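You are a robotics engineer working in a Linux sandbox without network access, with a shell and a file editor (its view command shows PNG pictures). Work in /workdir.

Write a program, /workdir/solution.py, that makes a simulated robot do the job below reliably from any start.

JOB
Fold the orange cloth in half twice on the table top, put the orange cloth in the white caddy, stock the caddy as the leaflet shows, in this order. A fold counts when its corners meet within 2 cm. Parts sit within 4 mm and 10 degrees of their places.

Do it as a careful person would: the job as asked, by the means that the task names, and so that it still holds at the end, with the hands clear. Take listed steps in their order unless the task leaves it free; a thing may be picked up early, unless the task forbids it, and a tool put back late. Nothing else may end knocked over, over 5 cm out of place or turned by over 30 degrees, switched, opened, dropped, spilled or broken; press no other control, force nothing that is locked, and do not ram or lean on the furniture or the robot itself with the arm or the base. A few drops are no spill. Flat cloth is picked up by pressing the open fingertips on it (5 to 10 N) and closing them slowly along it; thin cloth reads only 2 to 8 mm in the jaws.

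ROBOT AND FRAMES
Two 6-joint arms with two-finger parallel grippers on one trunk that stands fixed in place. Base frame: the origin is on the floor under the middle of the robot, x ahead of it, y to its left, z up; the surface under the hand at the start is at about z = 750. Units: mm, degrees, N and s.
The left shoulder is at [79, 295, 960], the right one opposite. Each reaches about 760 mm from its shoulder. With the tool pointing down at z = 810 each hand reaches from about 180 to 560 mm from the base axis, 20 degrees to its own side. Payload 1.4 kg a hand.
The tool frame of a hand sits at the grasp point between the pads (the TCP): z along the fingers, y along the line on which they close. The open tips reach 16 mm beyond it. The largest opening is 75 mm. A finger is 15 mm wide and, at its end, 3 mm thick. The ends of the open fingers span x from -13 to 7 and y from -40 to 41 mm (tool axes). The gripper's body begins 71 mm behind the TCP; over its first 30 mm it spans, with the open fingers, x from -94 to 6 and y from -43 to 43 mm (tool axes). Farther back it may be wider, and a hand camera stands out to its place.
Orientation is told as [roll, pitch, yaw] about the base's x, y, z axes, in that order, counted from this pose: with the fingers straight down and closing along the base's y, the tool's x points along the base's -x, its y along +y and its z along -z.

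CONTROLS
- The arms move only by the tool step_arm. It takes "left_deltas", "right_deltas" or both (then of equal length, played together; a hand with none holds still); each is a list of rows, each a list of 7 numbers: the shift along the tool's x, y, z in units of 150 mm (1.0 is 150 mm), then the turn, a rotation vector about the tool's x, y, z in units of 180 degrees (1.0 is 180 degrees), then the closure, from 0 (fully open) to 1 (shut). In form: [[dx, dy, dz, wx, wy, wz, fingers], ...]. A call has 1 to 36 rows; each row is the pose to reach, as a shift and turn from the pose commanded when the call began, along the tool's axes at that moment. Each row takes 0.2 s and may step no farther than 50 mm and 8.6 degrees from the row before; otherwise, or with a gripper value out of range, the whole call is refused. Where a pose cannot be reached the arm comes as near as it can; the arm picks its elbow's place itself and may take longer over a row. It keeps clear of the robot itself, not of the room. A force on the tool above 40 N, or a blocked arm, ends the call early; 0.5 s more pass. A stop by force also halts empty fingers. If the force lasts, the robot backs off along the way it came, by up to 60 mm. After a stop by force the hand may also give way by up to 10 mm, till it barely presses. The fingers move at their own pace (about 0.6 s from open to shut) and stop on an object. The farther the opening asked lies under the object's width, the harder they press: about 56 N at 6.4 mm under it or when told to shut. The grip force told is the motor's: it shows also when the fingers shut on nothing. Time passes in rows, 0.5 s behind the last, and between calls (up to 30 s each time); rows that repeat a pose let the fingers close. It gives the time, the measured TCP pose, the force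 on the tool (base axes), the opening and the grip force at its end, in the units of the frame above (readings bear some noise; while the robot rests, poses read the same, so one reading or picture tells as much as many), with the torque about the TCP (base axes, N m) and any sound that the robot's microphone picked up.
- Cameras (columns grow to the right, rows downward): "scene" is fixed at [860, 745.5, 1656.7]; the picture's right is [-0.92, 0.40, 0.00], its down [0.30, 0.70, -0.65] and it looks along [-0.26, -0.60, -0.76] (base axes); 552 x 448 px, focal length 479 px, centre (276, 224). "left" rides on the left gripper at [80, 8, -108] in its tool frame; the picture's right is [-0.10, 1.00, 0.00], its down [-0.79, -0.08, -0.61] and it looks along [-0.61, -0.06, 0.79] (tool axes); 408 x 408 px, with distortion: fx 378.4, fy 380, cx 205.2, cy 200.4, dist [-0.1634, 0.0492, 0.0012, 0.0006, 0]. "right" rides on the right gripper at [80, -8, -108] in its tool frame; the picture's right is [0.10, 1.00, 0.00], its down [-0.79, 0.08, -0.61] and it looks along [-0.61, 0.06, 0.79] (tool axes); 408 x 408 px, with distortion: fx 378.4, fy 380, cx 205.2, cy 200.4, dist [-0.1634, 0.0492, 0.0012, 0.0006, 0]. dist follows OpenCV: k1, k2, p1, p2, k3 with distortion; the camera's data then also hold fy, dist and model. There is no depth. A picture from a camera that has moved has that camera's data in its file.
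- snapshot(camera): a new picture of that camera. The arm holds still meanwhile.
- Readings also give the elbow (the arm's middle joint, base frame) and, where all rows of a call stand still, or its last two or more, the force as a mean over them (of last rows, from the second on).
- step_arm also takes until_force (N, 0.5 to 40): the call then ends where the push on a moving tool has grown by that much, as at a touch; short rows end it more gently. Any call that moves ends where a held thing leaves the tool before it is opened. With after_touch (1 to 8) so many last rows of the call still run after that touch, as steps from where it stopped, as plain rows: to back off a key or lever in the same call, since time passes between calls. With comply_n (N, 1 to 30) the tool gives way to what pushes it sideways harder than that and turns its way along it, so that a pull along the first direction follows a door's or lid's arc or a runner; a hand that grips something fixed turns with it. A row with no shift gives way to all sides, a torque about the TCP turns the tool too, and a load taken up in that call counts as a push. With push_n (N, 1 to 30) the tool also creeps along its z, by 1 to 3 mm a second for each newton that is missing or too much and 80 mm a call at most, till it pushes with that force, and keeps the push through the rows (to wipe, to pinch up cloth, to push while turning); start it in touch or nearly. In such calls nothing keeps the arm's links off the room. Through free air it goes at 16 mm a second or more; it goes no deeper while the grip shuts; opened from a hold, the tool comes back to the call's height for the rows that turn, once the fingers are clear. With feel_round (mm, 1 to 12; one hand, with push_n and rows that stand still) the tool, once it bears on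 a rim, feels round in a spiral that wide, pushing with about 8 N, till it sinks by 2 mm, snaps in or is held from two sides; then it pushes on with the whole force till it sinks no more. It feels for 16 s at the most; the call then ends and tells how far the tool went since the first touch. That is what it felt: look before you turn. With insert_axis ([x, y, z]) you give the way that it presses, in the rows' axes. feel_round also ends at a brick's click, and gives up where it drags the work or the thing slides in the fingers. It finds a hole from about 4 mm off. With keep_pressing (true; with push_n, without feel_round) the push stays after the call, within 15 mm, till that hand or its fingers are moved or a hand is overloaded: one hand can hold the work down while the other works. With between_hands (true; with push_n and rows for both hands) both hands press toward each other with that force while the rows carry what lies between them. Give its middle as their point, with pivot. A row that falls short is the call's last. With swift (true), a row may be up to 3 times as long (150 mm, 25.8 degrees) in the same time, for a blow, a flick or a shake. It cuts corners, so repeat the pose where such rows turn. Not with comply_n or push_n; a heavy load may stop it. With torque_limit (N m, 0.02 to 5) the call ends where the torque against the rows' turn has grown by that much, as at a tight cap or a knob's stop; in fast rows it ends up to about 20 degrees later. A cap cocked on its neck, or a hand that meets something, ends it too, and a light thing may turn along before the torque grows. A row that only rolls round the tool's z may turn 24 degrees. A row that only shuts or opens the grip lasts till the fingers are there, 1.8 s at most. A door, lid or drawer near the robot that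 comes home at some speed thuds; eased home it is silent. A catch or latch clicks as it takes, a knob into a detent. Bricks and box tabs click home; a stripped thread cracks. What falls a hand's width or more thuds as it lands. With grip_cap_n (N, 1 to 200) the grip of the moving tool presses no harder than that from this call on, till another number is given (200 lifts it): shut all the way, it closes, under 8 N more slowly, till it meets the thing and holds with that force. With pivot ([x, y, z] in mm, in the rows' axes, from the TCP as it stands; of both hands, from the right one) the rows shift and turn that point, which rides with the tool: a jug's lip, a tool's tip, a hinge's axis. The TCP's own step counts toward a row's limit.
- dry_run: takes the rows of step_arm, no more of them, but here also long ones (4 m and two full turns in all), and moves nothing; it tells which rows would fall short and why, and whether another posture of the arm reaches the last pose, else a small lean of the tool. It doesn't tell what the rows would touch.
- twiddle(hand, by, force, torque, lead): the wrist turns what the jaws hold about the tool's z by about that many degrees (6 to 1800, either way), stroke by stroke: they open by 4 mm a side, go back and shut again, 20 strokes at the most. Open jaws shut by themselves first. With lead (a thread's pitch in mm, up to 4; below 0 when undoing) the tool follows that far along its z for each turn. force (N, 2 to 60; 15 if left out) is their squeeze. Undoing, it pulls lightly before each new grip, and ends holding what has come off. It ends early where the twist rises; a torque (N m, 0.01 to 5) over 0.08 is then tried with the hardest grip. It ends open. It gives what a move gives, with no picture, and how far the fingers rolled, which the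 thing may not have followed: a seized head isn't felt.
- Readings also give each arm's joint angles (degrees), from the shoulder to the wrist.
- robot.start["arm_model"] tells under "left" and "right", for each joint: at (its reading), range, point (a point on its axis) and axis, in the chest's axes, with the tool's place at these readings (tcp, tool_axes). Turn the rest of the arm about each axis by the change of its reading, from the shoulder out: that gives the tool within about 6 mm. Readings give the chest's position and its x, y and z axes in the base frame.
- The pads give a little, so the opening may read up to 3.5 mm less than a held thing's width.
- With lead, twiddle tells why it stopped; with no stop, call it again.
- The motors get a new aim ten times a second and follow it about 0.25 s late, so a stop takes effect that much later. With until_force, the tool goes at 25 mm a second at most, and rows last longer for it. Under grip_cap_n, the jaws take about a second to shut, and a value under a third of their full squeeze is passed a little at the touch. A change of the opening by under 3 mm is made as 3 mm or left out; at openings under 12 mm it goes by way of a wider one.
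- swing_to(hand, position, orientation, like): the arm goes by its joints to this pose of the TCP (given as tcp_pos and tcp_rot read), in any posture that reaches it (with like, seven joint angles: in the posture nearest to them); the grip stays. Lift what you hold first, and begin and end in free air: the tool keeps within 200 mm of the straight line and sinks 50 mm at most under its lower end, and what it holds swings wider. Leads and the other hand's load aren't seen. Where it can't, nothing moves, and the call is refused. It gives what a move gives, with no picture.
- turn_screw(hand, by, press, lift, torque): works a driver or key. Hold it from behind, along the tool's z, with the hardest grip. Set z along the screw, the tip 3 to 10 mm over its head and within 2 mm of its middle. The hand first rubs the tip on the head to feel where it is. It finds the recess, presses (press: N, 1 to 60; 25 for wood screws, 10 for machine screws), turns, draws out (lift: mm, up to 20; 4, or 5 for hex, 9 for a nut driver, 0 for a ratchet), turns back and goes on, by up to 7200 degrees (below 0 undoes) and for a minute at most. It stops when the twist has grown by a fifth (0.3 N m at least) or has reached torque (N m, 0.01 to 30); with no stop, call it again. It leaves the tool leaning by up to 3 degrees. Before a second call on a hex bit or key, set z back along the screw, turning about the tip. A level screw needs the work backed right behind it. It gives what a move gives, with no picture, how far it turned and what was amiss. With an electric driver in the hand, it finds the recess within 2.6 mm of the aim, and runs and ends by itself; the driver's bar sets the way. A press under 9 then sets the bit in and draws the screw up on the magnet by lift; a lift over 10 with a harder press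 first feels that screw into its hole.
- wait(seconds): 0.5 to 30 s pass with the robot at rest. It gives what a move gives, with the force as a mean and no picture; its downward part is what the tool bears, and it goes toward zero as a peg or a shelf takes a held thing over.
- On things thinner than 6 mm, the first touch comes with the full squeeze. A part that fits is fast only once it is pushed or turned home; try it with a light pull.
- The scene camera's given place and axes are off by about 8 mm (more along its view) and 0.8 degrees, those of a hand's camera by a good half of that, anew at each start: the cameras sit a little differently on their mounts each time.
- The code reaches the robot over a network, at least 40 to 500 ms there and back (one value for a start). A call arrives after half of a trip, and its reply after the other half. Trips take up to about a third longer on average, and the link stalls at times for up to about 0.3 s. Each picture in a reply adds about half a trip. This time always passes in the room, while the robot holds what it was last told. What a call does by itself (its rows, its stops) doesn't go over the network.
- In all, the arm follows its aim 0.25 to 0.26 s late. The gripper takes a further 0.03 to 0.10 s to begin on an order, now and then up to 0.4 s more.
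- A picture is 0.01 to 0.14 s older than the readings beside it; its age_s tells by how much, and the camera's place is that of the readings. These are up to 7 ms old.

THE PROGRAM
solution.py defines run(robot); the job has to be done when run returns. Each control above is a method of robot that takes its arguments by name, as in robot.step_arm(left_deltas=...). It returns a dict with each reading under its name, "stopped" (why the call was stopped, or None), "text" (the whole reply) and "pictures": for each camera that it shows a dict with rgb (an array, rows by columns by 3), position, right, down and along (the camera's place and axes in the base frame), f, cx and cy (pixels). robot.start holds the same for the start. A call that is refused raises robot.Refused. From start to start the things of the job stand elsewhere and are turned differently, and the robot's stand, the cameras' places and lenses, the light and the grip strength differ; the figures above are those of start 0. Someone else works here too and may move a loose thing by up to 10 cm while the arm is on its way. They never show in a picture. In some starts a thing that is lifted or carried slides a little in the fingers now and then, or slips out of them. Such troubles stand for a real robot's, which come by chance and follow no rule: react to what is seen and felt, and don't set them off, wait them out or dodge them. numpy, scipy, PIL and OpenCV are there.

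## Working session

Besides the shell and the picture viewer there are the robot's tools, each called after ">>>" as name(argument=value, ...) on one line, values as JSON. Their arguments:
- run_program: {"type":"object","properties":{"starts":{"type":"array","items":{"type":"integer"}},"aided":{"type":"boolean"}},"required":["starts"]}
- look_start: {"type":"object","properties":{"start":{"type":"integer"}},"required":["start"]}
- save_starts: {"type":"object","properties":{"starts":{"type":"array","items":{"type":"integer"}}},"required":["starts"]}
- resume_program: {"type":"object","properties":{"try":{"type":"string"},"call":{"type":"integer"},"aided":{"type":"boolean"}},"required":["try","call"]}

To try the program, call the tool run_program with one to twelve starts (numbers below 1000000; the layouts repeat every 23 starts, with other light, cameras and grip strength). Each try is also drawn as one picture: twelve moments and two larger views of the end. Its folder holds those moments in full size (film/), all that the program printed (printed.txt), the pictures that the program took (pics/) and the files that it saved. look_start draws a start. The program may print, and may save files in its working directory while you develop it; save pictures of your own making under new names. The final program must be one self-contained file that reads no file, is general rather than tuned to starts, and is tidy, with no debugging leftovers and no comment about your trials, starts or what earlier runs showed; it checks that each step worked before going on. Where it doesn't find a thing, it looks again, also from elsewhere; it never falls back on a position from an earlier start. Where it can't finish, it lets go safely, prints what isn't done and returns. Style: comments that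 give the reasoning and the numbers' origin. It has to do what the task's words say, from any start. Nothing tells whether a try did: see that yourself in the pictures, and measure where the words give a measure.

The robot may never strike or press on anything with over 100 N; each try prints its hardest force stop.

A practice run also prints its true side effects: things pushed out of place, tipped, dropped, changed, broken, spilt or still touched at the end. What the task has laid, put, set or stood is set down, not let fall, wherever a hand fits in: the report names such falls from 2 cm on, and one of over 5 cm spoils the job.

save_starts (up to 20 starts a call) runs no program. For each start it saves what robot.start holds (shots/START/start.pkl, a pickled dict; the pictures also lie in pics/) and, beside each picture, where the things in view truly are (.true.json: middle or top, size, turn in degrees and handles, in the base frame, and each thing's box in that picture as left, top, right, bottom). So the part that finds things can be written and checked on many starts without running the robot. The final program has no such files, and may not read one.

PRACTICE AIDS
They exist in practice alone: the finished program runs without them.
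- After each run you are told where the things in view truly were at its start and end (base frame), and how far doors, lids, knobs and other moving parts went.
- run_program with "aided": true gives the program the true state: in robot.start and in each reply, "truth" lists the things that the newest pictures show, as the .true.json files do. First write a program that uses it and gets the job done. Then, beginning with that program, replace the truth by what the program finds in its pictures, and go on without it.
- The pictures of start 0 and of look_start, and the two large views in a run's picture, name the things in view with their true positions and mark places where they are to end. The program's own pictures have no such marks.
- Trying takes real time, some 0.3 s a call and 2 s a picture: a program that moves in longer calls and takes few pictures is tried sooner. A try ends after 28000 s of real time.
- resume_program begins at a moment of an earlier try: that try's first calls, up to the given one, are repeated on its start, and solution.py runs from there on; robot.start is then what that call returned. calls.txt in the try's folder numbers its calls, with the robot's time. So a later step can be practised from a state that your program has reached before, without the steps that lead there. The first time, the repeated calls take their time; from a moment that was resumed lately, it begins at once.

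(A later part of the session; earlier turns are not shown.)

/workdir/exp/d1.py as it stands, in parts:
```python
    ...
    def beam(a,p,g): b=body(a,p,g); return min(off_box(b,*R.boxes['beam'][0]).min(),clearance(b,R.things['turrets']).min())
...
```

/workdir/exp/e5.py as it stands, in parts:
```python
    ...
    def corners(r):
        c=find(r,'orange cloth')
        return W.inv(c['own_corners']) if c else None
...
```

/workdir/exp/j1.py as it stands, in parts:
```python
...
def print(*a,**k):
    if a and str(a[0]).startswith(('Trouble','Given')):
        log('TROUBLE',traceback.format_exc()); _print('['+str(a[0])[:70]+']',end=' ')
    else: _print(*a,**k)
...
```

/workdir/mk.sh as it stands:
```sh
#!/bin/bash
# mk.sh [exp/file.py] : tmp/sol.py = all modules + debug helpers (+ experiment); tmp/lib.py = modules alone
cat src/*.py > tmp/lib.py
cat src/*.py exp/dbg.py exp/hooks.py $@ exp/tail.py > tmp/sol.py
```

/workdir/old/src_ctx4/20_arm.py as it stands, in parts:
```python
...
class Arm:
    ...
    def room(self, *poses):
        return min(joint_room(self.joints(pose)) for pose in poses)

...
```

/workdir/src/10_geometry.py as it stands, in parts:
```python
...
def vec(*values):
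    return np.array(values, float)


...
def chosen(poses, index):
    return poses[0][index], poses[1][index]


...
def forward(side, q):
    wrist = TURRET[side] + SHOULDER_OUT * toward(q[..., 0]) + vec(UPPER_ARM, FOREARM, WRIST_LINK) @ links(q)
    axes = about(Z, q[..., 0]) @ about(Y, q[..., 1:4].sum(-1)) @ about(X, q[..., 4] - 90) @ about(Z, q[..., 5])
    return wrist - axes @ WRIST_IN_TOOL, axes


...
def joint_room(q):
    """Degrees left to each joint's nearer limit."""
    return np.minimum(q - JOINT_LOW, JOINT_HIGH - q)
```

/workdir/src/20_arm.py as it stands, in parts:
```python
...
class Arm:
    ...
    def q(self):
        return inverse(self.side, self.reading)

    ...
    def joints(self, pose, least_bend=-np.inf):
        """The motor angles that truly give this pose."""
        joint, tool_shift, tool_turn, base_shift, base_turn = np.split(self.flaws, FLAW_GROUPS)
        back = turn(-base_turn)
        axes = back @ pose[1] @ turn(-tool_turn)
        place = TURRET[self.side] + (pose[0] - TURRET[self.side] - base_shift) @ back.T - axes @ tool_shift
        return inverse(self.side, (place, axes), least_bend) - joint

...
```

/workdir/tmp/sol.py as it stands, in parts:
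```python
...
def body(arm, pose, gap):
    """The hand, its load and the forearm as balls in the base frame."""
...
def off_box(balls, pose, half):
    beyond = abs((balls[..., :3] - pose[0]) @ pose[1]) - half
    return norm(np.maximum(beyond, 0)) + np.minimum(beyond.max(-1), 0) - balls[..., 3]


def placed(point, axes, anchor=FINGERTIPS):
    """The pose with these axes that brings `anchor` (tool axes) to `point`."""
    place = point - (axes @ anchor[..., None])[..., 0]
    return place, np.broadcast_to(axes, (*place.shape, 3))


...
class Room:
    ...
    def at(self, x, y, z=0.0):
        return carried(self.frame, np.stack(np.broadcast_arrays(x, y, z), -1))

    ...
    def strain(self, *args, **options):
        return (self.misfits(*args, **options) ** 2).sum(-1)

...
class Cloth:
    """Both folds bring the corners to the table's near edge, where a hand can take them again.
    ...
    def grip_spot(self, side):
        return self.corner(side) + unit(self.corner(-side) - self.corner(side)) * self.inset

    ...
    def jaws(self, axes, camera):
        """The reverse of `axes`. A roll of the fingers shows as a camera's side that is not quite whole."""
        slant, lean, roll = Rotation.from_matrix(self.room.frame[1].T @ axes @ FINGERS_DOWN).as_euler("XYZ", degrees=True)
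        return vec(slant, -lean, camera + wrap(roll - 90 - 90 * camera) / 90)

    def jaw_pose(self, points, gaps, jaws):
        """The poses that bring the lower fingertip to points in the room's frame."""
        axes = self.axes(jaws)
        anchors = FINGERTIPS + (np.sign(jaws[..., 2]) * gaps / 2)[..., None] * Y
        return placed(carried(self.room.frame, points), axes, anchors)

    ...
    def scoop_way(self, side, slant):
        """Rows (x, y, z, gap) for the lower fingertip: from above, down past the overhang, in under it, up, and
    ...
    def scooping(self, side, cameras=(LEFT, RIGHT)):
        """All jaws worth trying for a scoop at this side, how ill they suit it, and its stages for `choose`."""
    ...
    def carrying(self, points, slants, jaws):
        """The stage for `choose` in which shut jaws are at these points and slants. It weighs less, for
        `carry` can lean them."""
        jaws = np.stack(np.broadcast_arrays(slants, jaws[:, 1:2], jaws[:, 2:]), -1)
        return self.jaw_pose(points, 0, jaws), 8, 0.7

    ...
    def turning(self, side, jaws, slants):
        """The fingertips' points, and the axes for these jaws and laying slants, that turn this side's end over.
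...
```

>>> resume_program(try="043_start2526", call=125, aided=true)

```text
start 2526: the program ran to its end; ended at 451 s after 119 calls; force stops 0; side effects: none; picture: runs/059_start2526/film.png
truly, at the start (base frame, mm): orange cloth middle [499.0, -45.0, 754.0], its own corners [[507.0, 129.0, 754.0], [324.0, -39.0, 753.0], [502.0, -210.0, 753.0], [658.0, -61.0, 753.0]], 98% lying open; table top top [885.0, -105.0, 750.0], turned -45.0 degrees; white caddy top [723.0, 139.0, 754.0], turned -135.0 degrees; sealed blue spray middle [342.0, -245.0, 814.0], turned 96.0 degrees; small refill bottle middle [280.0, -201.0, 800.0], turned -169.0 degrees; small water bottle middle [304.0, -123.0, 800.0], turned 76.0 degrees; orange funnel middle [376.0, -161.0, 787.0], turned -3.0 degrees; neck brush middle [375.0, -286.0, 812.0], turned -42.0 degrees; kit board middle [353.0, -214.0, 769.0], turned -132.0 degrees; wiping cloth middle [429.0, -414.0, 760.0], its own corners [[439.0, -360.0, 753.0], [548.0, -390.0, 753.0], [480.0, -458.0, 760.0], [297.0, -405.0, 767.0]], 65% lying open; sponge middle [580.0, -240.0, 766.0]; small funnel middle [665.0, -148.0, 784.0], turned -45.0 degrees; black spray button middle [740.0, -243.0, 863.0], slid to -0.0 (shut 0.0, open 6.0); label middle [635.0, -404.0, 751.0], turned -45.0 degrees; sprayer middle [740.0, -243.0, 806.0], turned -5.0 degrees; label middle [659.0, -380.0, 751.0], turned -45.0 degrees
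truly, at the end (base frame, mm): orange cloth middle [504.0, 56.0, 763.0], its own corners [[544.0, 116.0, 759.0], [548.0, 125.0, 763.0], [506.0, 139.0, 754.0], [536.0, 135.0, 753.0]], 30% lying open; table top top [885.0, -105.0, 750.0], turned -45.0 degrees; white caddy top [723.0, 139.0, 754.0], turned -135.0 degrees; sealed blue spray middle [342.0, -245.0, 814.0], turned 96.0 degrees; small water bottle middle [258.0, -291.0, 794.0], turned 146.0 degrees; orange funnel middle [376.0, -161.0, 787.0], turned -3.0 degrees; neck brush middle [375.0, -286.0, 812.0], turned -42.0 degrees; wiping cloth middle [429.0, -414.0, 760.0], its own corners [[439.0, -360.0, 753.0], [548.0, -390.0, 753.0], [480.0, -458.0, 760.0], [297.0, -405.0, 767.0]], 65% lying open; white caddy middle [743.0, 120.0, 768.0], turned -135.0 degrees; small funnel middle [665.0, -148.0, 784.0], turned -45.0 degrees; kit board middle [353.0, -214.0, 769.0], turned -132.0 degrees; bottle carton lid middle [569.0, -598.0, 878.0], turned to -0.0 degrees (shut 0.0, open 150.0); sponge middle [580.0, -240.0, 766.0]; bottle carton middle [576.0, -590.0, 814.0], turned -45.0 degrees
truly, parts that move: black spray button slides from 0 (shut) to 6 (open) mm: -0 at the start, -0 to -0 on the way, -0 at the end; bottle carton lid turns from 0 (shut) to 150 (open) degrees: -0 at the start, -0 to -0 on the way, -0 at the end
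F z 21 dy [ 5.  2. -9.] zb 3| D z 18 dy [ 2.  1. -8.] zb 3| E z 15 dy [6. 6. 1.] zb 3| F z 23 dy [ 4.  4. -6.] zb 3|
```

>>> resume_program(try="042_start2490", call=121, aided=true)

```text
start 2490: the program ran to its end; ended at 784 s after 223 calls; force stops 0; side effects: kit cloth is still touched; picture: runs/060_start2490/film.png
truly, at the start (base frame, mm): orange cloth middle [478.0, -71.0, 754.0], its own corners [[350.0, 47.0, 754.0], [361.0, -201.0, 753.0], [605.0, -175.0, 753.0], [592.0, 41.0, 753.0]], 98% lying open; white caddy top [513.0, 210.0, 754.0], turned -90.0 degrees; sealed blue spray middle [421.0, -174.0, 770.0], turned -22.0 degrees; small refill bottle middle [478.0, -268.0, 800.0], turned 135.0 degrees; small water bottle middle [395.0, -330.0, 800.0], turned -136.0 degrees; orange funnel middle [543.0, -312.0, 787.0], turned -12.0 degrees; neck brush middle [529.0, -376.0, 812.0], turned -12.0 degrees; kit board middle [474.0, -325.0, 769.0], turned -102.0 degrees; white caddy middle [541.0, 210.0, 768.0], turned -90.0 degrees
truly, at the end (base frame, mm): orange cloth middle [382.0, -22.0, 762.0], its own corners [[317.0, 23.0, 755.0], [313.0, 9.0, 760.0], [296.0, -21.0, 774.0], [306.0, 5.0, 732.0]], 30% lying open; white caddy top [513.0, 210.0, 754.0], turned -90.0 degrees; sealed blue spray middle [433.0, -421.0, 808.0], turned -157.0 degrees; small refill bottle middle [478.0, -268.0, 800.0], turned 135.0 degrees; small water bottle middle [395.0, -330.0, 800.0], turned -136.0 degrees; orange funnel middle [543.0, -312.0, 787.0], turned -12.0 degrees; neck brush middle [529.0, -376.0, 812.0], turned -12.0 degrees; kit board middle [474.0, -325.0, 769.0], turned -102.0 degrees; small funnel middle [675.0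, -35.0, 784.0], turned 0.0 degrees; white caddy middle [541.0, 210.0, 768.0], turned -90.0 degrees; sponge middle [680.0, -160.0, 766.0]
truly, parts that move: black spray button slides from 0 (shut) to 6 (open) mm: -0 at the start, -0 to -0 on the way, -0 at the end
F z 33 dy [ 1. -1. -9.] zb 3| E z 17 dy [11.  9. -0.] zb 3| D z 22 dy [  0.  -4. -11.] zb 3| F z 32 dy [ 6.  6. -2.] zb 3|
```

```bash
cd /workdir; cat tmp/f4.py; python tmp/f4.py 043
```

```text
import sys,re,glob,numpy as np
np.set_printoptions(suppress=True,linewidth=220,precision=0)
def T(l): return np.array([[float(x) for x in c.split(',')] for c in l.split(' T ')[-1].split()[:4]])
def V(l): return [np.array(x.replace(',',' ').split(),float) for x in re.findall(r'\[([^\[\]()]*)\]',l)]
for fold in (0,1):
  print('fold',fold+1); A=[]
  for d in sorted(sum([glob.glob(f'/workdir/runs/{r}_start*') for r in sys.argv[1:]],[])):
    L=[l.replace('array','') for l in open(d+'/log.txt')]
    fr=[i for i,l in enumerate(L) if 'STATE free' in l]; la=[i for i,l in enumerate(L) if 'STATE laid' in l]
    if len(fr)<=fold: continue
    a,f=la[fold],fr[fold]; sk=max(i for i in range(a) if '## seek' in L[i]); rb=max(i for i in range(sk) if '## rim_below' in L[i])
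    sc=max(i for i in range(a) if 'STATE scooped' in L[i]); me=max(i for i in range(sc) if '## measure' in L[i])
    seen=dict(zip(map(int,re.findall(r'(-?1): ',L[sk])),V(L[sk]))); v=V(L[a]); K,P,Q=T(L[rb]),T(L[a]),T(L[f])
    if fold==0:
      out=[]
      for k,(side,top,bot) in enumerate(((-1,0,3),(1,1,2))):
        tip,hook=v[3*k],v[3*k+1]; e=seen.get(side,np.full(2,np.nan))-K[bot,:2]
        row=np.r_[e,(P-K)[bot,:2],P[top]-tip,hook,(Q-P)[top,:2],(Q[top]-Q[bot])[:2]]; out.append(row)
        print(d[-4:],side,'seen-true',row[:2],'lying moved',row[2:4],'held-tip',row[4:7],'hook',hook,'fell',row[9:11],'off',row[11:],'lying',K[bot,:2],'jaws',v[3*k+2])
      A.append(out)
    else:
      side=-next(iter(seen)) if seen else 1; o=[3,0,1,2] if side==1 else [2,1,0,3]; tip,hook=v[:2]; m=np.array((side,1)); M=T(L[me])
      row=np.r_[(seen.get(-side,np.full(2,np.nan))-K[o[0],:2])*m,(P-K)[o[0],:2]*m,(P[o[3]]-tip)[:2]*m,(P[o[2]]-tip)[:2]*m,hook*m,(Q-P)[o[3],:2]*m,(Q[o[3]]-Q[o[0]])[:2]*m,(M[o[2]]-M[o[3]])[:2]*m]
      print(d[-4:],side,'seen-true',row[:2],'lying moved',row[2:4],'outer-tip',row[4:6],'inner-tip',row[6:8],'hook',row[8:10],'fell',row[10:12],'off',row[12:14],'pre',row[14:],'jaws',v[2]); A.append(row)
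  print(np.nanmean(A,0)); print(np.nanstd(A,0))
fold 1
2507 -1 seen-true [-2.  0.] lying moved [-1.  3.] held-tip [-19.  -1.   7.] hook [-22. -10.] fell [  1. -12.] off [ 8. -1.] lying [156.  18.] jaws [26. -0.  1.]
2507 1 seen-true [-2. -4.] lying moved [-4.  0.] held-tip [16. -5. 17.] hook [ 20. -19.] fell [  7. -17.] off [ 7. 13.] lying [397.  20.] jaws [ 27. -30.   1.]
2511 -1 seen-true [-4. -0.] lying moved [-1.  1.] held-tip [-18.  -3.   9.] hook [-21. -13.] fell [  2. -16.] off [7. 6.] lying [153.   7.] jaws [32. 10.  1.]
2511 1 seen-true [-2.  3.] lying moved [0. 0.] held-tip [25. -2. 13.] hook [ 22. -11.] fell [ 4. -7.] off [ 8. 19.] lying [392.   4.] jaws [ 20. -12.   1.]
2514 -1 seen-true [-0.  1.] lying moved [-2.  2.] held-tip [-16.  -6.  10.] hook [-18. -14.] fell [  0. -13.] off [9. 3.] lying [137.  13.] jaws [ 30. -10.   1.]
2514 1 seen-true [ 3. -2.] lying moved [2. 0.] held-tip [18. 15.  8.] hook [ 25. -11.] fell [  1. -15.] off [ 3. 17.] lying [378.   0.] jaws [-22. -25.   1.]
2515 -1 seen-true [-2.  1.] lying moved [-4.  7.] held-tip [-19.  -5.  12.] hook [-22. -16.] fell [  0. -15.] off [ 9. -3.] lying [156.  17.] jaws [25.  0.  1.]
2515 1 seen-true [-2. -4.] lying moved [-1.  0.] held-tip [27. -2. 10.] hook [ 26. -13.] fell [  3. -14.] off [ 3. 10.] lying [397.  22.] jaws [ 27. -31.   1.]
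2523 -1 seen-true [ 1. -1.] lying moved [-1.  2.] held-tip [-20.  -3.  12.] hook [-21. -14.] fell [ -2. -12.] off [9. 2.] lying [141.  25.] jaws [13.  2.  1.]
2523 1 seen-true [ 2. -1.] lying moved [0. 0.] held-tip [19. -8. 15.] hook [ 24. -15.] fell [ 3. -3.] off [ 5. 19.] lying [381.   9.] jaws [ 37. -21.   1.]
2524 -1 seen-true [-1. -0.] lying moved [2. 6.] held-tip [-16.  -1.   5.] hook [-18. -10.] fell [ -1. -13.] off [4. 2.] lying [143.   8.] jaws [26. 30. -1.]
2524 1 seen-true [4. 1.] lying moved [-1.  5.] held-tip [15. -6. 11.] hook [ 20. -14.] fell [  1. -11.] off [7. 6.] lying [384.   4.] jaws [ 26. -10.   1.]
2526 -1 seen-true [1. 0.] lying moved [-1.  1.] held-tip [-20.  -6.   9.] hook [-19. -15.] fell [ -1. -13.] off [5. 2.] lying [142.  28.] jaws [ 27. -10.   1.]
2526 1 seen-true [ 0. -4.] lying moved [-4. -2.] held-tip [22. -1.  4.] hook [26. -8.] fell [  3. -10.] off [ 4. 11.] lying [383.  16.] jaws [ 27. -41.   1.]
2527 -1 seen-true [1. 0.] lying moved [-4.  9.] held-tip [-22.  -6.  16.] hook [-23. -15.] fell [  1. -14.] off [ 8. -8.] lying [173.   8.] jaws [27. -0.  1.]
2527 1 seen-true [ 2. -1.] lying moved [ 1. -4.] held-tip [20.  3. 16.] hook [ 22. -16.] fell [  9. -36.] off [8. 4.] lying [411.  36.] jaws [-10. -33.   1.]
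[[ -1.   0.  -2.   4. -19.  -4.  10. -20. -13.   0. -14.   7.   0.]
 [  1.  -2.  -1.  -0.  20.  -1.  12.  23. -13.   4. -14.   6.  12.]]
[[2. 1. 2. 3. 2. 2. 3. 2. 2. 1. 1. 2. 4.]
 [2. 3. 2. 2. 4. 7. 4. 2. 3. 3. 9. 2. 5.]]
fold 2
2507 1 seen-true [ 2. -1.] lying moved [ 0. -4.] outer-tip [-16.  -8.] inner-tip [-16.  -5.] hook [ 22. -18.] fell [ 4. -2.] off [12. -2.] pre [ 7. 14.] jaws [69. 16.  1.]
2511 1 seen-true [-2. -1.] lying moved [-1. -4.] outer-tip [-46.  -9.] inner-tip [-50.  -4.] hook [ 42. -16.] fell [-1.  1.] off [-5. -1.] pre [ 8. 19.] jaws [69. 27.  1.]
2514 1 seen-true [ 5. -1.] lying moved [ 0. -6.] outer-tip [-36. -12.] inner-tip [-33.  -5.] hook [ 30. -16.] fell [ 9. -5.] off [ 8. -9.] pre [ 5. 18.] jaws [69. 17.  1.]
2515 1 seen-true [ 0. -0.] lying moved [ -1. -12.] outer-tip [-21. -17.] inner-tip [-19. -14.] hook [ 23. -15.] fell [ 2. -2.] off [ 7. -5.] pre [ 4. 10.] jaws [70. 17.  1.]
2523 1 seen-true [ 4. -2.] lying moved [ -2. -15.] outer-tip [-39.  -9.] inner-tip [-41.  -4.] hook [ 30. -20.] fell [-5. 10.] off [-7. 20.] pre [ 8. 17.] jaws [50. 18.  1.]
2524 1 seen-true [ 6. -1.] lying moved [  3. -21.] outer-tip [-25.  -8.] inner-tip [-25. -12.] hook [ 24. -22.] fell [-1. -8.] off [ 0. 14.] pre [6. 6.] jaws [41. 19.  1.]
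2526 1 seen-true [ 4. -0.] lying moved [-1. -8.] outer-tip [-26. -14.] inner-tip [-22. -14.] hook [ 22. -21.] fell [-1.  2.] off [1. 6.] pre [ 5. 12.] jaws [70. 19.  1.]
2527 1 seen-true [ 3. -4.] lying moved [  0. -10.] outer-tip [-10.  -3.] inner-tip [-16.  -9.] hook [ 24. -18.] fell [ 11. -56.] off [ 27. -43.] pre [8. 2.] jaws [19. 45.  1.]
[  3.  -1.  -0. -10. -27. -10. -28.  -8.  27. -18.   2.  -8.   5.  -2.   6.  12.]
[ 3.  1.  1.  6. 11.  4. 12.  4.  6.  2.  5. 19. 10. 18.  1.  6.]
```

```bash
cd /workdir; grep -n "plan_turn\|## scoop\|contrive\|## seek\|STATE\|## measure\|## drag\|stopped" runs/043_start2527/log.txt | sed -n '/plan_turn/,$p' | cut -c1-200 | head -70
```

```text
100:  84.6 c40 ## plan_turn 22.0 372.7 -1 left [30. 40.  1.] [ 30. -40.  -1.] 1.9s
107:  84.6 c40 ## plan_turn 22.0 299.0 1 left [ 30. -40.  -1.] [40. 40.  1.] 2.0s
115:  93.0 c42 ## measure [161.6  20.4 413.1  14.1] T 162,20,4 411,14,3 401,259,3 186,261,3 0.1s
137: 115.9 c52 ## drag [200.2  51.4 376.2  47. ] [179.7  16.  355.9  16. ] 0.3s
147: 126.8 c55 ## measure [145.1 -15.5 393.6 -16. ] T 143,-15,-3 392,-18,-1 390,226,3 155,225,3 0.1s
170: 146.0 c64 ## scoop True [('l', -1, array([35.,  0.,  1.]), 2.6, array([168.6,  -2.2,   6.9]), array([-22.7, -14.8])), ('r', 1, array([ 25., -40.,   1.]), 3.8, array([371.2,  -0.3,   7.7]), array(
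172: 146.0 c65 STATE scooped 20 T 149,-12,21 389,-9,20 405,201,3 165,224,3
179: 157.0 c68   contrive {'r': (([371.,  88.,  72.]), ([-5.,  0., -1.]), 0.0)}
190: 159.4 c71 ## seek {-1: array([174. ,   8.4]), 1: array([413.5,  35.2])} 0.2s
191: 159.4 c71   contrive {'r': (([392.,  85.,  48.]), ([-11.,  -0.,  -2.]), 0.0)}
192: 159.4 c71   contrive {'r': (([392.,  72.,  28.]), ([-25.,  -0.,  -4.]), 0.0)}
193: 159.4 c71   contrive {'r': (([392.,  65.,  12.]), ([-31.,  -1.,  -4.]), 0.0)}
196: 164.2 c72   contrive {'r': (([392.,  65.,  12.]), ([-31.,  -1.,  -4.]), 0.0)}
200: 165.3 c74 STATE laid [(([197.5,  29.5,  11.3]), ([-22.7, -14.8]), ([26.6, -0.2,  1. ])), (([390.7,  67.9,  14. ]), ([ 22.4, -15.7]), ([-10. , -33.4,   1.3]))] 23 T 176,23,27 411,71,30 412,32,9 16
204: 169.0 c76 STATE free 24 T 177,9,9 420,35,12 412,31,7 169,17,3
215: 177.7 c79 ## measure [172.2  13.9 420.6  37.1] T 177,9,9 420,35,12 412,31,7 169,17,3 0.1s
224: 180.2 c81 ## measure [171.3  14.1 423.2  38. ] T 177,9,9 420,35,12 412,31,7 169,17,3 0.1s
244: 201.6 c90 ## drag [206.7  42.6 382.3  67.1] [180.   18.8 357.1  16. ] 0.3s
254: 211.7 c93 ## measure [140.3  -8.7 390.2 -21.1] T 146,-10,9 390,-21,4 383,-22,-1 139,-3,3 0.1s
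261: 211.7 c93 ## plan_turn 22.0 364.4 1 left [ 30. -40.  -1.] [40.  45.7  1. ] 2.1s
273: 234.9 c100 ## scoop False [('l', 1, array([ 30., -40.,  -1.]), 74.8, array([368.8,  -1.7,  34.1]), None)]
275: 234.9 c101 STATE scooped 31 T 143,-6,9 375,-42,34 367,-39,25 137,2,3
283: 239.7 c103 ## measure [138.8  -3.3 379.9 -31.1] T 143,-6,9 380,-28,-25 372,-26,-34 137,2,3 0.1s
303: 258.7 c112 ## drag [177.8  17.4 348.6  15.7] [178.4  18.8 348.3  26.2] 0.3s
313: 267.6 c115 ## measure [138.3  -3.1 385.9 -24.6] T 143,-5,9 386,-27,-11 378,-28,-20 137,3,3 0.1s
343: 293.6 c129 ## drag [177.6  18.6 352.   15.9] [179.3  18.8 353.2  20.6] 0.4s
353: 303.6 c132 ## measure [140.6  -3.9 388.2 -24.8] T 145,-6,9 388,-25,-4 380,-27,-13 139,2,3 0.1s
383: 329.1 c146 ## drag [179.9  17.8 354.3  15.9] [179.3  18.8 353.2  21. ] 0.4s
393: 339.0 c149 ## measure [137.2  -0.8 387.2 -23.3] T 142,-3,9 387,-23,1 379,-25,-6 135,5,3 0.1s
400: 339.0 c149 ## plan_turn 22.0 366.2 1 left [ 30. -40.  -1.] [40.  50.3  1. ] 2.3s
411: 358.0 c155 ## scoop True [('l', 1, array([ 30., -40.,  -1.]), 7.0, array([363.9,  -2.6,  14.7]), array([ 23.7, -17.7]))]
413: 358.0 c156 STATE scooped 43 T 141,0,9 378,-15,30 373,-11,22 136,8,3
414: 358.0 c156   contrive {'l': (([335.,  -2.,  66.]), ([9., 0., 1.]), 0.0)}
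415: 358.0 c156   contrive {'l': (([302.,   6.,  87.]), ([12.,  4.,  4.]), 0.0)}
416: 358.0 c156   contrive {'l': (([262.,  20.,  99.]), ([1., 9., 0.]), 0.0)}
417: 358.0 c156   contrive {'l': (([223.,  33.,  99.]), ([-11.,   3.,  -2.]), 0.0)}
424: 371.8 c160 ## seek {-1: array([137.8,   5.4])} 0.1s
425: 371.8 c160   contrive {'l': (([162.,   8.,  20.]), ([-16.,  -3.,   5.]), 0.0)}
427: 375.1 c161   contrive {'l': (([162.,   8.,  20.]), ([-16.,  -3.,   5.]), 0.0)}
430: 376.3 c163 STATE laid [(([162.3,  10.1,  21.9]), ([ 23.7, -17.7]), ([18.6, 44.6,  0.8]))] 45 T 138,-6,8 146,1,47 152,7,35 135,-1,3
433: 379.9 c165 STATE free 46 T 139,-12,7 152,-47,-21 163,-49,-3 136,-6,2
453: 392.2 c171 ## measure [160.9 -44.8 283.4 -33.1] T 139,-12,7 152,-47,-21 163,-49,-3 136,-6,2 0.3s
467: 397.6 c175 ## measure [158.8 -49.9 279.6 -26.8] T 139,-12,7 152,-47,-21 163,-49,-3 136,-6,2 0.1s
479: 410.9 c182 ## drag [209.  15.] [219.2  41.5] 0.3s
486: 413.7 c184 ## measure [180.  -26.3 297.4  10.2] T 148,12,9 164,-24,-18 175,-29,4 145,15,3 0.1s
505:    r=_scoop(s,takes,wary); log('## scoop',r,[(a.side[0],t[0],t[1],a.gap,s.tip(a),s.hooks.get(a)) for a,t in takes.items()]); print('s',*[a.gap for a in takes],end=' ')
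536: 427.1 c192 ## measure [169.8 -27.6 288.9   2.9] T 148,12,9 164,-24,-18 175,-29,4 145,15,3 0.2s
553:    r=_scoop(s,takes,wary); log('## scoop',r,[(a.side[0],t[0],t[1],a.gap,s.tip(a),s.hooks.get(a)) for a,t in takes.items()]); print('s',*[a.gap for a in takes],end=' ')
591:    r=_scoop(s,takes,wary); log('## scoop',r,[(a.side[0],t[0],t[1],a.gap,s.tip(a),s.hooks.get(a)) for a,t in takes.items()]); print('s',*[a.gap for a in takes],end=' ')
```

```bash
cd /workdir; grep -n "plan_turn\|## scoop\|contrive\|## seek\|STATE\|## measure\|## drag\|stopped" runs/043_start2523/log.txt | sed -n '/STATE free/,$p' | cut -c1-200 | head -42
```

```text
278: 225.8 c108 STATE free 29 T 148,29,10 387,26,10 382,7,8 139,27,3
289: 233.2 c111 ## measure [144.6  26.7 380.2   7.7] T 148,29,10 387,26,10 382,7,8 139,27,3 0.1s
300: 240.1 c114 ## measure [140.9  27.8 382.1   7.1] T 148,29,10 387,26,10 382,7,8 139,27,3 0.1s
321: 259.5 c123 ## drag [179.2  49.6 348.7  42.9] [178.3  18.8 347.8  16. ] 0.4s
335: 274.6 c127 ## measure [137.6  -1.3 379.3 -19. ] T 146,1,15 387,-1,9 381,-20,7 136,-2,3 0.3s
342: 274.6 c127 ## plan_turn 22.0 8.2 1 left [ 30. -10.  -1.] [60.  18.4  1. ] 2.3s
354: 291.9 c134 ## scoop False [('l', 1, array([ 30., -10.,  -1.]), 75.0, array([370.2,  -0.9,  38.7]), None)]
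356: 291.9 c135 STATE scooped 36 T 146,1,14 387,-3,11 380,-20,6 136,-2,3
364: 296.2 c137 ## measure [138.6   0.3 386.4 -17.2] T 146,1,14 387,-3,11 380,-20,6 136,-2,3 0.1s
387: 313.7 c147 ## drag [177.5  22.6 351.7  20.7] [179.3  18.3 353.1  16. ] 0.5s
400: 325.7 c151 ## measure [141.   -6.4 381.2 -22. ] T 148,-5,12 389,-7,10 381,-24,6 139,-7,3 0.2s
407: 325.7 c151 ## plan_turn 31.0 8.6 1 left [ 30. -10.  -1.] [50.  17.4  1. ] 2.3s
418: 339.4 c157 ## scoop True [('l', 1, array([ 30., -10.,  -1.]), 4.2, array([352.9,   0.6,  14.2]), array([ 30.1, -20.3]))]
420: 339.4 c158 STATE scooped 42 T 148,-5,12 392,0,23 381,-9,31 140,-8,3
421: 339.4 c158   contrive {'l': (([228.,  29.,  91.]), ([ 8.,  1., 10.]), 0.0)}
428: 352.1 c161 ## seek {-1: array([140.5,  -6.7])} 0.1s
432: 356.0 c164 STATE laid [(([171.2,  -1.3,  20.3]), ([ 30.1, -20.3]), ([49.9, 17.6,  1. ]))] 44 T 142,-16,15 130,-5,23 132,-10,30 134,-20,1
435: 359.7 c166 STATE free 45 T 141,-17,9 119,-1,11 127,0,18 134,-20,0
455: 369.5 c172 ## measure [138.1 -21.3 260.9 -29.1] T 141,-17,9 119,-1,11 127,0,18 134,-20,0 0.3s
475: 378.3 c178 ## measure [148.7 -21.4 271.3 -31.8] T 141,-17,9 119,-1,11 127,0,18 134,-20,0 0.2s
488: 389.6 c186 ## drag [213.6  15.8] [210.   25.2] 0.3s
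495: 391.5 c188 ## measure [142.9 -14.3 265.5 -24.2] T 139,-8,9 116,7,11 124,8,19 132,-12,2 0.1s
509: 403.8 c195 ## scoop True [('l', -1, array([ 50., -10.,   1.]), 8.9, array([188.4,   0.6,  26.3]), array([-45.5, -18.6]))]
511: 403.8 c196 STATE scooped 56 T 139,-12,28 118,-5,20 126,-1,30 137,-21,20
513: 406.7 c197   contrive {'l': (([-15., 217., 138.]), ([ 8., -1., -1.]), 0.0)}
517: 414.3 c200 STATE laid [(([-13.5, 151.6,  27.6]), ([-45.5, -18.6]), ([48.9, -9.3,  1. ]))] 57 T -62,142,30 -84,151,19 -76,153,29 -41,119,15
520: 418.1 c202 STATE free 58 T -60,135,20 -81,149,7 -73,148,19 -37,118,9
526: 421.0 c204 STATE in T -60,135,20 -81,149,7 -73,148,19 -37,118,9
```

```bash
cd /workdir; for d in runs/03[6-9]* runs/04[0-3]*; do s=${d##*start}; l=$((s%23)); if [ $l = 13 -o $l = 20 -o $l = 21 -o $l = 16 ]; then echo "$d L$l: $(grep -h 'plan_turn\|## rolling' $d/log.txt | cut -d' ' -f4- | cut -c1-70| tail -1) :: $(grep '@@ F2\|@@ in' $d/log.txt | cut -d@ -f3 | tr '\n' ' ')"; fi; done; for s in 2511 2514 2523 2527; do grep -B4 "## scoop False" runs/043_start$s/log.txt | grep " go " | cut -c1-330; done
```

```text
runs/038_start2436 L21: ## rolling 78.3 1 left [ 30. -40.  -1.] [50. 45.  1.] 0.3s :: 
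runs/039_start2451 L13: ## rolling 60.7 1 left [ 40. -40.  -1.] [60.  43.9  1. ] 0.6s ::  F2 0 [15, 29, 32, 23, 15, 47]  in 1 [145, 14, 16, 130, 15, 135] 
runs/041_start2474 L13: ## plan_turn 22.0 248.0 1 left [ 30. -40.  -1.] [40.  44.4  1. ] 2.8s ::  F2 1 [7, 13, 11, 10, 4, 17]  in 1 [9, 10, 12, 25, 18, 21] 
runs/041_start2481 L20: ## plan_turn 22.0 282.1 1 left [ 30. -40.  -1.] [40.  45.5  1. ] 3.0s ::  F2 1 [2, 23, 13, 10, 9, 13]  in 1 [7, 10, 13, 10, 4, 20] 
runs/041_start2482 L21: ## plan_turn 22.0 196.3 1 left [ 30. -40.  -1.] [40.  44.7  1. ] 2.7s ::  F2 1 [8, 16, 8, 8, 11, 8]  in 1 [10, 12, 6, 16, 7, 12] 
runs/042_start2500 L16: ## plan_turn 31.0 5.6 1 left [ 30. -10.  -1.] [50.  18.6  1. ] 2.4s ::  F2 0 [10, 3, 8, 21, 11, 18]  in 1 [8, 6, 13, 15, 8, 20] 
runs/042_start2504 L20: ## plan_turn 22.0 183.8 1 left [ 30. -40.  -1.] [40.  43.7  1. ] 2.5s :: 
runs/042_start2505 L21: ## plan_turn 22.0 422.5 1 left [ 30. -40.  -1.] [40. 44.  1.] 2.7s ::  F2 1 [7, 9, 13, 16, 22, 7]  in 1 [6, 8, 13, 10, 15, 6] 
runs/043_start2523 L16: ## plan_turn 31.0 8.6 1 left [ 30. -10.  -1.] [50.  17.4  1. ] 2.3s ::  F2 1 [8, 8, 27, 21, 22, 24]  in 1 [29, 9, 25, 47, 18, 55] 
runs/043_start2527 L20: ## plan_turn 22.0 366.2 1 left [ 30. -40.  -1.] [40.  50.3  1. ] 2.3s ::  F2 0 [7, 11, 37, 51, 44, 44] 
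 286.0 c131   go l 10 [366.8   8.5  11.7] e [-1.8  4.  -1.8] [0.4 0.1 0.1] F [-0.6  1.4  0.9] gap 38.2  
 287.2 c132   go l 3 [371.    1.5  15.7] e [-0.5 -3.   2.6] [-0.9 -0.2  0.1] F [ 1.1 -1.1 -0.9] gap 17.2  
 291.9 c134   go l 14 [370.2  -0.9  38.7] e [ 1.2 -3.6  4.8] [-0.8 -0.3 -0.1] F [ 0.2  0.  -1.2] gap 75.0  
 223.7 c97   go l 10 [367.9  10.2  12.8] e [-2.3  1.8 -0.7] [0.6 1.1 0.2] F [-0.1  0.7 -1.7] gap 36.2  
 225.5 c98   go l 3 [368.7  -0.8  14.2] e [-0.4  1.1  1.1] [ 0.3  0.2 -0.2] F [ 0.7 -0.9  0.3] gap 17.4  
 234.9 c100   go l 14 [368.8  -1.7  34.1] e [-0.2  1.   0.4] [ 0.   0.3 -0.3] F [ 1.2 -0.1 -1.1] gap 74.8  
```

```bash
cd /workdir; for s in 2511 2514 2523 2527; do grep -B12 -A2 "## scoop False" runs/043_start$s/log.txt | grep "grip\|STATE\|corner" | cut -c1-150; grep -B30 "## scoop False" runs/043_start$s/log.txt | grep measure | tail -1; done; grep -h "## scoop True" runs/04[1-3]*/log.txt | grep -v "'r', 1" | awk '{print}' | sed 's/.*\]), \([0-9.]*\), array.*/\1/' | tr '\n' ' '
```

```text
 201.7 c94 corner (-1,) None
 201.7 c94 corner (1,) [387.6   0.1]
 201.7 c95 STATE scooped 29 T 151,1,9 393,-1,10 385,-20,7 145,-5,3
 195.3 c92 ## measure [143.4  -5.4 378.2 -19.7] T 151,1,9 393,-1,10 385,-20,7 145,-5,3 0.2s
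 206.8 c102 corner (-1,) None
 206.8 c102 corner (1,) [386.6  -3.1]
 206.8 c103 STATE scooped 34 T 143,-5,9 383,-8,13 378,-26,6 134,-8,3
 197.2 c100 ## measure [140.4  -5.4 381.7 -22.1] T 143,-5,9 383,-8,13 378,-26,6 134,-8,3 0.1s
 281.0 c129 corner (-1,) None
 281.0 c129 corner (1,) [390.4 -18.9]
 288.5 c133   grip [('l', 0, 3.8)] {'grip_cap_n': 200} 
 291.9 c135 STATE scooped 36 T 146,1,14 387,-3,11 380,-20,6 136,-2,3
 274.6 c127 ## measure [137.6  -1.3 379.3 -19. ] T 146,1,15 387,-1,9 381,-20,7 136,-2,3 0.3s
 218.5 c95 corner (-1,) None
 218.5 c95 corner (1,) [391.8 -19.7]
 231.4 c99   grip [('l', 0, 8.1)] {'grip_cap_n': 200} 
 234.9 c101 STATE scooped 31 T 143,-6,9 375,-42,34 367,-39,25 137,2,3
 211.7 c93 ## measure [140.3  -8.7 390.2 -21.1] T 146,-10,9 390,-21,4 383,-22,-1 139,-3,3 0.1s
4.6 9.6 4.7 9.0 4.7 8.3 4.5 8.6 4.4 8.8 4.6 9.5 4.4 8.4 4.2 8.4 5.8 8.4 4.7 9.8 4.3 8.6 7.6 4.2 8.1 4.4 7.7 4.7 8.6 5.3 8.7 4.2 8.4 4.2 8.4 6.4 8.4 4.2 8.9 8.7 4.4 8.0 7.0 
```

```bash
cd /workdir; cat fake.py | head -70; ls tmp/*.py | tr '\n' ' '
```

```text
# kinematic stand-in for the robot, to catch plain bugs before a run
import pickle,sys,json,os,time,numpy as np
os.makedirs('/workdir/tmp/fk',exist_ok=True); os.chdir('/workdir/tmp/fk')
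G={}; exec(compile(open('/workdir/tmp/sol.py').read(),'/workdir/tmp/sol.py','exec'),G)
class R:
    class Refused(Exception): pass
    def __init__(s,n):
        s.start=pickle.load(open(f'/workdir/shots/{n}/start.pkl','rb')); s.start['truth']=json.load(open(f'/workdir/shots/{n}/pics/000_scene.true.json'))['things']
        s.c={h:(np.array(s.start[h+'_tcp_pos']),G['from_rpy'](s.start[h+'_tcp_rot'])) for h in('left','right')}; s.t=0; s.gap={h:75. for h in s.c}
        s.m={h:G['stated_mount'](s,h) for h in s.c}
    def rep(s):
        r=dict(s.start); r['stopped']=None; r['text']=''; r['time_s']=round(s.t,1); r['pictures']=dict(r['pictures'])
        for h,(p,A) in s.c.items():
            r[h+'_tcp_pos']=p.tolist(); r[h+'_tcp_rot']=G['to_rpy'](A).tolist(); c=G['compose']((p,A),s.m[h]); r[h+'_finger_gap']=max(s.gap[h],3)
            r['pictures'][h]=dict(r['pictures'][h],position=c[0],right=c[1][:,0],down=c[1][:,1],along=c[1][:,2])
        return r
    def step_arm(s,**k):
        for h in s.c:
            if h+'_deltas' in k:
                d=np.array(k[h+'_deltas']); assert len(d)<=36; p,A=s.c[h]; s.c[h]=(p+A@d[-1,:3]*150,A@G['turn'](d[-1,3:6]*180)); s.gap[h]=75*(1-d[-1,6]); assert 0<=d[:,6].min()<=d[:,6].max()<=1
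        s.t+=len(d)*.2+.7; return s.rep()
    def swing_to(s,hand,position,orientation): s.c[hand]=(np.array(position),G['from_rpy'](orientation)); s.t+=2.5; return s.rep()
    def snapshot(s,camera): s.t+=.3; return s.rep()
    def wait(s,seconds): s.t+=seconds; return s.rep()
G["Survey"].see_caddy=lambda s,*a:True
G["Survey"].see_edge=lambda s,*a:True
G['true_mount']=lambda v,m:m
if os.path.exists('/workdir/exp/fakes.py'): exec(open('/workdir/exp/fakes.py').read(),G)
for n in sys.argv[1:]: r=R(int(n)); t=time.process_time(); G['START']=int(n); G['run'](r); print(n,'time',round(r.t),'cpu',round(time.process_time()-t,1))
tmp/bd.py tmp/bd2.py tmp/bd3.py tmp/bd4.py tmp/bench_hand.py tmp/cc.py tmp/cl.py tmp/col.py tmp/diag.py tmp/dr.py tmp/dr2.py tmp/e.py tmp/e1.py tmp/e40.py tmp/e41.py tmp/e42.py tmp/e43.py tmp/e44.py tmp/ed.py tmp/edge.py tmp/enh.py tmp/ext.py tmp/f1.py tmp/f2.py tmp/f3.py tmp/f4.py tmp/feas.py tmp/feas2.py tmp/kitpics.py tmp/lg.py tmp/lib.py tmp/mkq.py tmp/mv.py tmp/ov.py tmp/p1.py tmp/p2.py tmp/p3.py tmp/p4.py tmp/parts.py tmp/ph.py tmp/pp.py tmp/q.py tmp/r3a.py tmp/sc.py tmp/sc2.py tmp/sc3.py tmp/sol.py tmp/st.py tmp/stands.py tmp/t.py tmp/t1.py tmp/t10.py tmp/t11.py tmp/t12.py tmp/t13.py tmp/t14.py tmp/t15.py tmp/t16.py tmp/t17.py tmp/t18.py tmp/t19.py tmp/t2.py tmp/t20.py tmp/t21.py tmp/t22.py tmp/t23.py tmp/t3.py tmp/t4.py tmp/t5.py tmp/t6.py tmp/t7.py tmp/t8.py tmp/t9.py tmp/zone.py tmp/zz.py 
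```

```bash
cd /workdir; cat > exp/h1.py <<'EOF'
_pt=Cloth.plan_turn
def explain(s,side,arm,jaws,laying):
    _,_,scoop=s.scooping(side,(-side,)); J=jaws[None]
    way=s.scoop_way(side,J[:,0])[:,[0,2,3,6],:3]
    st=[(s.jaw_pose(way[:,:3],70,J[:,None]),70),(s.jaw_pose(way[:,3:],30,J[:,None]),30),(s.jaw_pose(way[:,3:],4,J[:,None]),4)]
    over,axes=s.turning(side,J,laying[None,0]); st.append((placed(s.room.at(*over.T),axes),8))
    points=np.r_[s.grip_spot(-side),s.top]+vec((0,18,8),(0,-20,8),(0,52,50))
    st.append(s.carrying(points,np.c_[laying[0],laying[0],25],laying[None])[:2])
    for (poses,gap),n in zip(st,'scoop mid shut turn lay'.split()):
        for k in range(poses[0].shape[1]):
            p=chosen(poses,(0,k)); q=arm.joints(p); b=body(arm,p,gap); beam=off_box(body(arm,forward(arm.side,q),gap),*s.room.boxes['beam'][0])
            air=s.room.air(b)
            print(n,k,'q',q.round(),'room',joint_room(q).min().round(),joint_room(q).argmin(),'air',air.min().round(),air.argmin(),'beam',beam.min().round(),beam.argmin(),'strain',s.room.strain(arm,p,gap,('right','left')).round())
def plan_turn(s,side):
    r=_pt(s,side); print(); print(side,s.inset,round(r[0]),r[1].side,r[2],r[3],s.corners.ravel()); explain(s,side,*r[1:]); return r
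Cloth.plan_turn=plan_turn
Cloth.bring=lambda *a:1/0
EOF
./mk.sh exp/h1.py; python fake.py 20 2>&1 | cut -c1-150; grep -n "JOINT_LOW\|JOINT_HIGH\|WRIST_\|TURRET" src/10_geometry.py src/20_arm.py | head
```

```text
-1 22.0 218 left [30. 40.  1.] [ 30. -40.  -1.] [142.   0. 388.   0.]
scoop 0 q [ 60.  41. 105.  62. 131.  -8.] room 26.0 3 air 60.0 30 beam 61.0 28 strain 0.0
scoop 1 q [ 60.  54. 104.  51. 131.  -8.] room 37.0 3 air 9.0 41 beam 30.0 58 strain 0.0
scoop 2 q [ 57.  55. 101.  50. 132. -12.] room 38.0 3 air 0.0 31 beam 50.0 58 strain 17.0
mid 0 q [ 58.  52. 103.  52. 132. -11.] room 36.0 3 air 4.0 30 beam 47.0 58 strain 4.0
shut 0 q [ 59.  53. 104.  51. 131.  -9.] room 37.0 3 air 4.0 30 beam 35.0 58 strain 9.0
turn 0 q [ 56.  29. 127.  25. 132. -10.] room 46.0 4 air 22.0 58 beam 22.0 58 strain 0.0
turn 1 q [ 50.   6. 147.   6. 129.  -5.] room 28.0 2 air 1.0 58 beam 1.0 58 strain 19.0
turn 2 q [ 38. -14. 160.  -5. 120.   2.] room 15.0 2 air -12.0 58 beam -12.0 58 strain 953.0
turn 3 q [ 16. -28. 166.  -7. 102.  11.] room 9.0 2 air -12.0 58 beam -12.0 58 strain 901.0
turn 4 q [ -9. -24. 164.  -7.  80.  21.] room 11.0 2 air 8.0 58 beam 8.0 58 strain 0.0
turn 5 q [-27.  -7. 155.  -3.  62.  29.] room 20.0 2 air 40.0 58 beam 40.0 58 strain 0.0
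lay 0 q [-47.  41. 126.  31.  44.  25.] room 42.0 4 air -7.0 31 beam 47.0 52 strain 55.0
lay 1 q [-53.  39. 130.  33.  46.  17.] room 44.0 4 air 11.0 30 beam 12.0 52 strain 0.0
lay 2 q [-41.  35. 118.  41.  46.  34.] room 44.0 4 air 4.0 53 beam 101.0 46 strain 8.0

1 22.0 137 left [ 30. -40.  -1.] [70. 40.  1.] [142.   0. 388.   0.]
scoop 0 q [-50.  28. 128.  44.  45.  20.] room 43.0 4 air 34.0 30 beam 35.0 39 strain 0.0
scoop 1 q [-50.  44. 128.  28.  45.  20.] room 43.0 4 air 4.0 30 beam 23.0 52 strain 6.0
scoop 2 q [-47.  45. 125.  27.  44.  25.] room 42.0 4 air -10.0 59 beam 45.0 58 strain 91.0
mid 0 q [-48.  42. 126.  30.  44.  23.] room 42.0 4 air 1.0 59 beam 39.0 52 strain 15.0
shut 0 q [-50.  43. 128.  29.  45.  21.] room 43.0 4 air -6.0 30 beam 27.0 52 strain 39.0
turn 0 q [-41.  17. 146.   8.  53.  30.] room 29.0 2 air 35.0 58 beam 35.0 58 strain 0.0
turn 1 q [-27. -10. 160.  -1.  69.  34.] room 15.0 2 air 21.0 58 beam 21.0 58 strain 0.0
turn 2 q [ -0. -27. 165.   0.  96.  36.] room 10.0 2 air 6.0 58 beam 6.0 58 strain 2.0
turn 3 q [ 27. -20. 160.   1. 124.  35.] room 15.0 2 air -6.0 58 beam -6.0 58 strain 332.0
turn 4 q [ 44.  -1. 149.   4. 142.  30.] room 26.0 2 air -6.0 58 beam -6.0 58 strain 346.0
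turn 5 q [ 52.  18. 135.  13. 152.  22.] room 26.0 4 air 2.0 58 beam 2.0 58 strain 12.0
lay 0 q [ 64.  64. 100.  61. 158.  33.] room 20.0 4 air -4.0 30 beam 2.0 58 strain 57.0
lay 1 q [ 70.  64. 101.  68. 154.  43.] room 20.0 3 air 2.0 58 beam 2.0 58 strain 12.0
lay 2 q [ 51.  48.  95.  61. 131. -21.] room 27.0 3 air 34.0 31 beam 118.0 58 strain 0.0
CRASH ZeroDivisionError('division by zero')
20 time 64 cpu 6.1
src/10_geometry.py:131:TURRET = {"left": vec(60, 300, 960), "right": vec(60, -300, 960)}
src/10_geometry.py:132:SHOULDER_OUT, UPPER_ARM, FOREARM, WRIST_LINK, FOREARM_BEND = 20.0, 264.0, 252.2, 74.0, 13.76
src/10_geometry.py:133:WRIST_IN_TOOL = vec(-44, 0, -166.3)
src/10_geometry.py:135:JOINT_LOW = vec(-140, -88, FOREARM_BEND + 10, -88, 2, -118)
src/10_geometry.py:136:JOINT_HIGH = vec(140, 118, 175, 88, 178, 118)
src/10_geometry.py:146:    wrist = TURRET[side] + SHOULDER_OUT * toward(q[..., 0]) + vec(UPPER_ARM, FOREARM, WRIST_LINK) @ links(q)
src/10_geometry.py:148:    return wrist - axes @ WRIST_IN_TOOL, axes
src/10_geometry.py:154:    wrist = pose[0] + pose[1] @ WRIST_IN_TOOL - TURRET[side]
src/10_geometry.py:158:    out = norm(wrist[..., :2]) - SHOULDER_OUT - WRIST_LINK * np.sin(pitch)
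src/10_geometry.py:159:    up = wrist[..., 2] - WRIST_LINK * np.cos(pitch)
```

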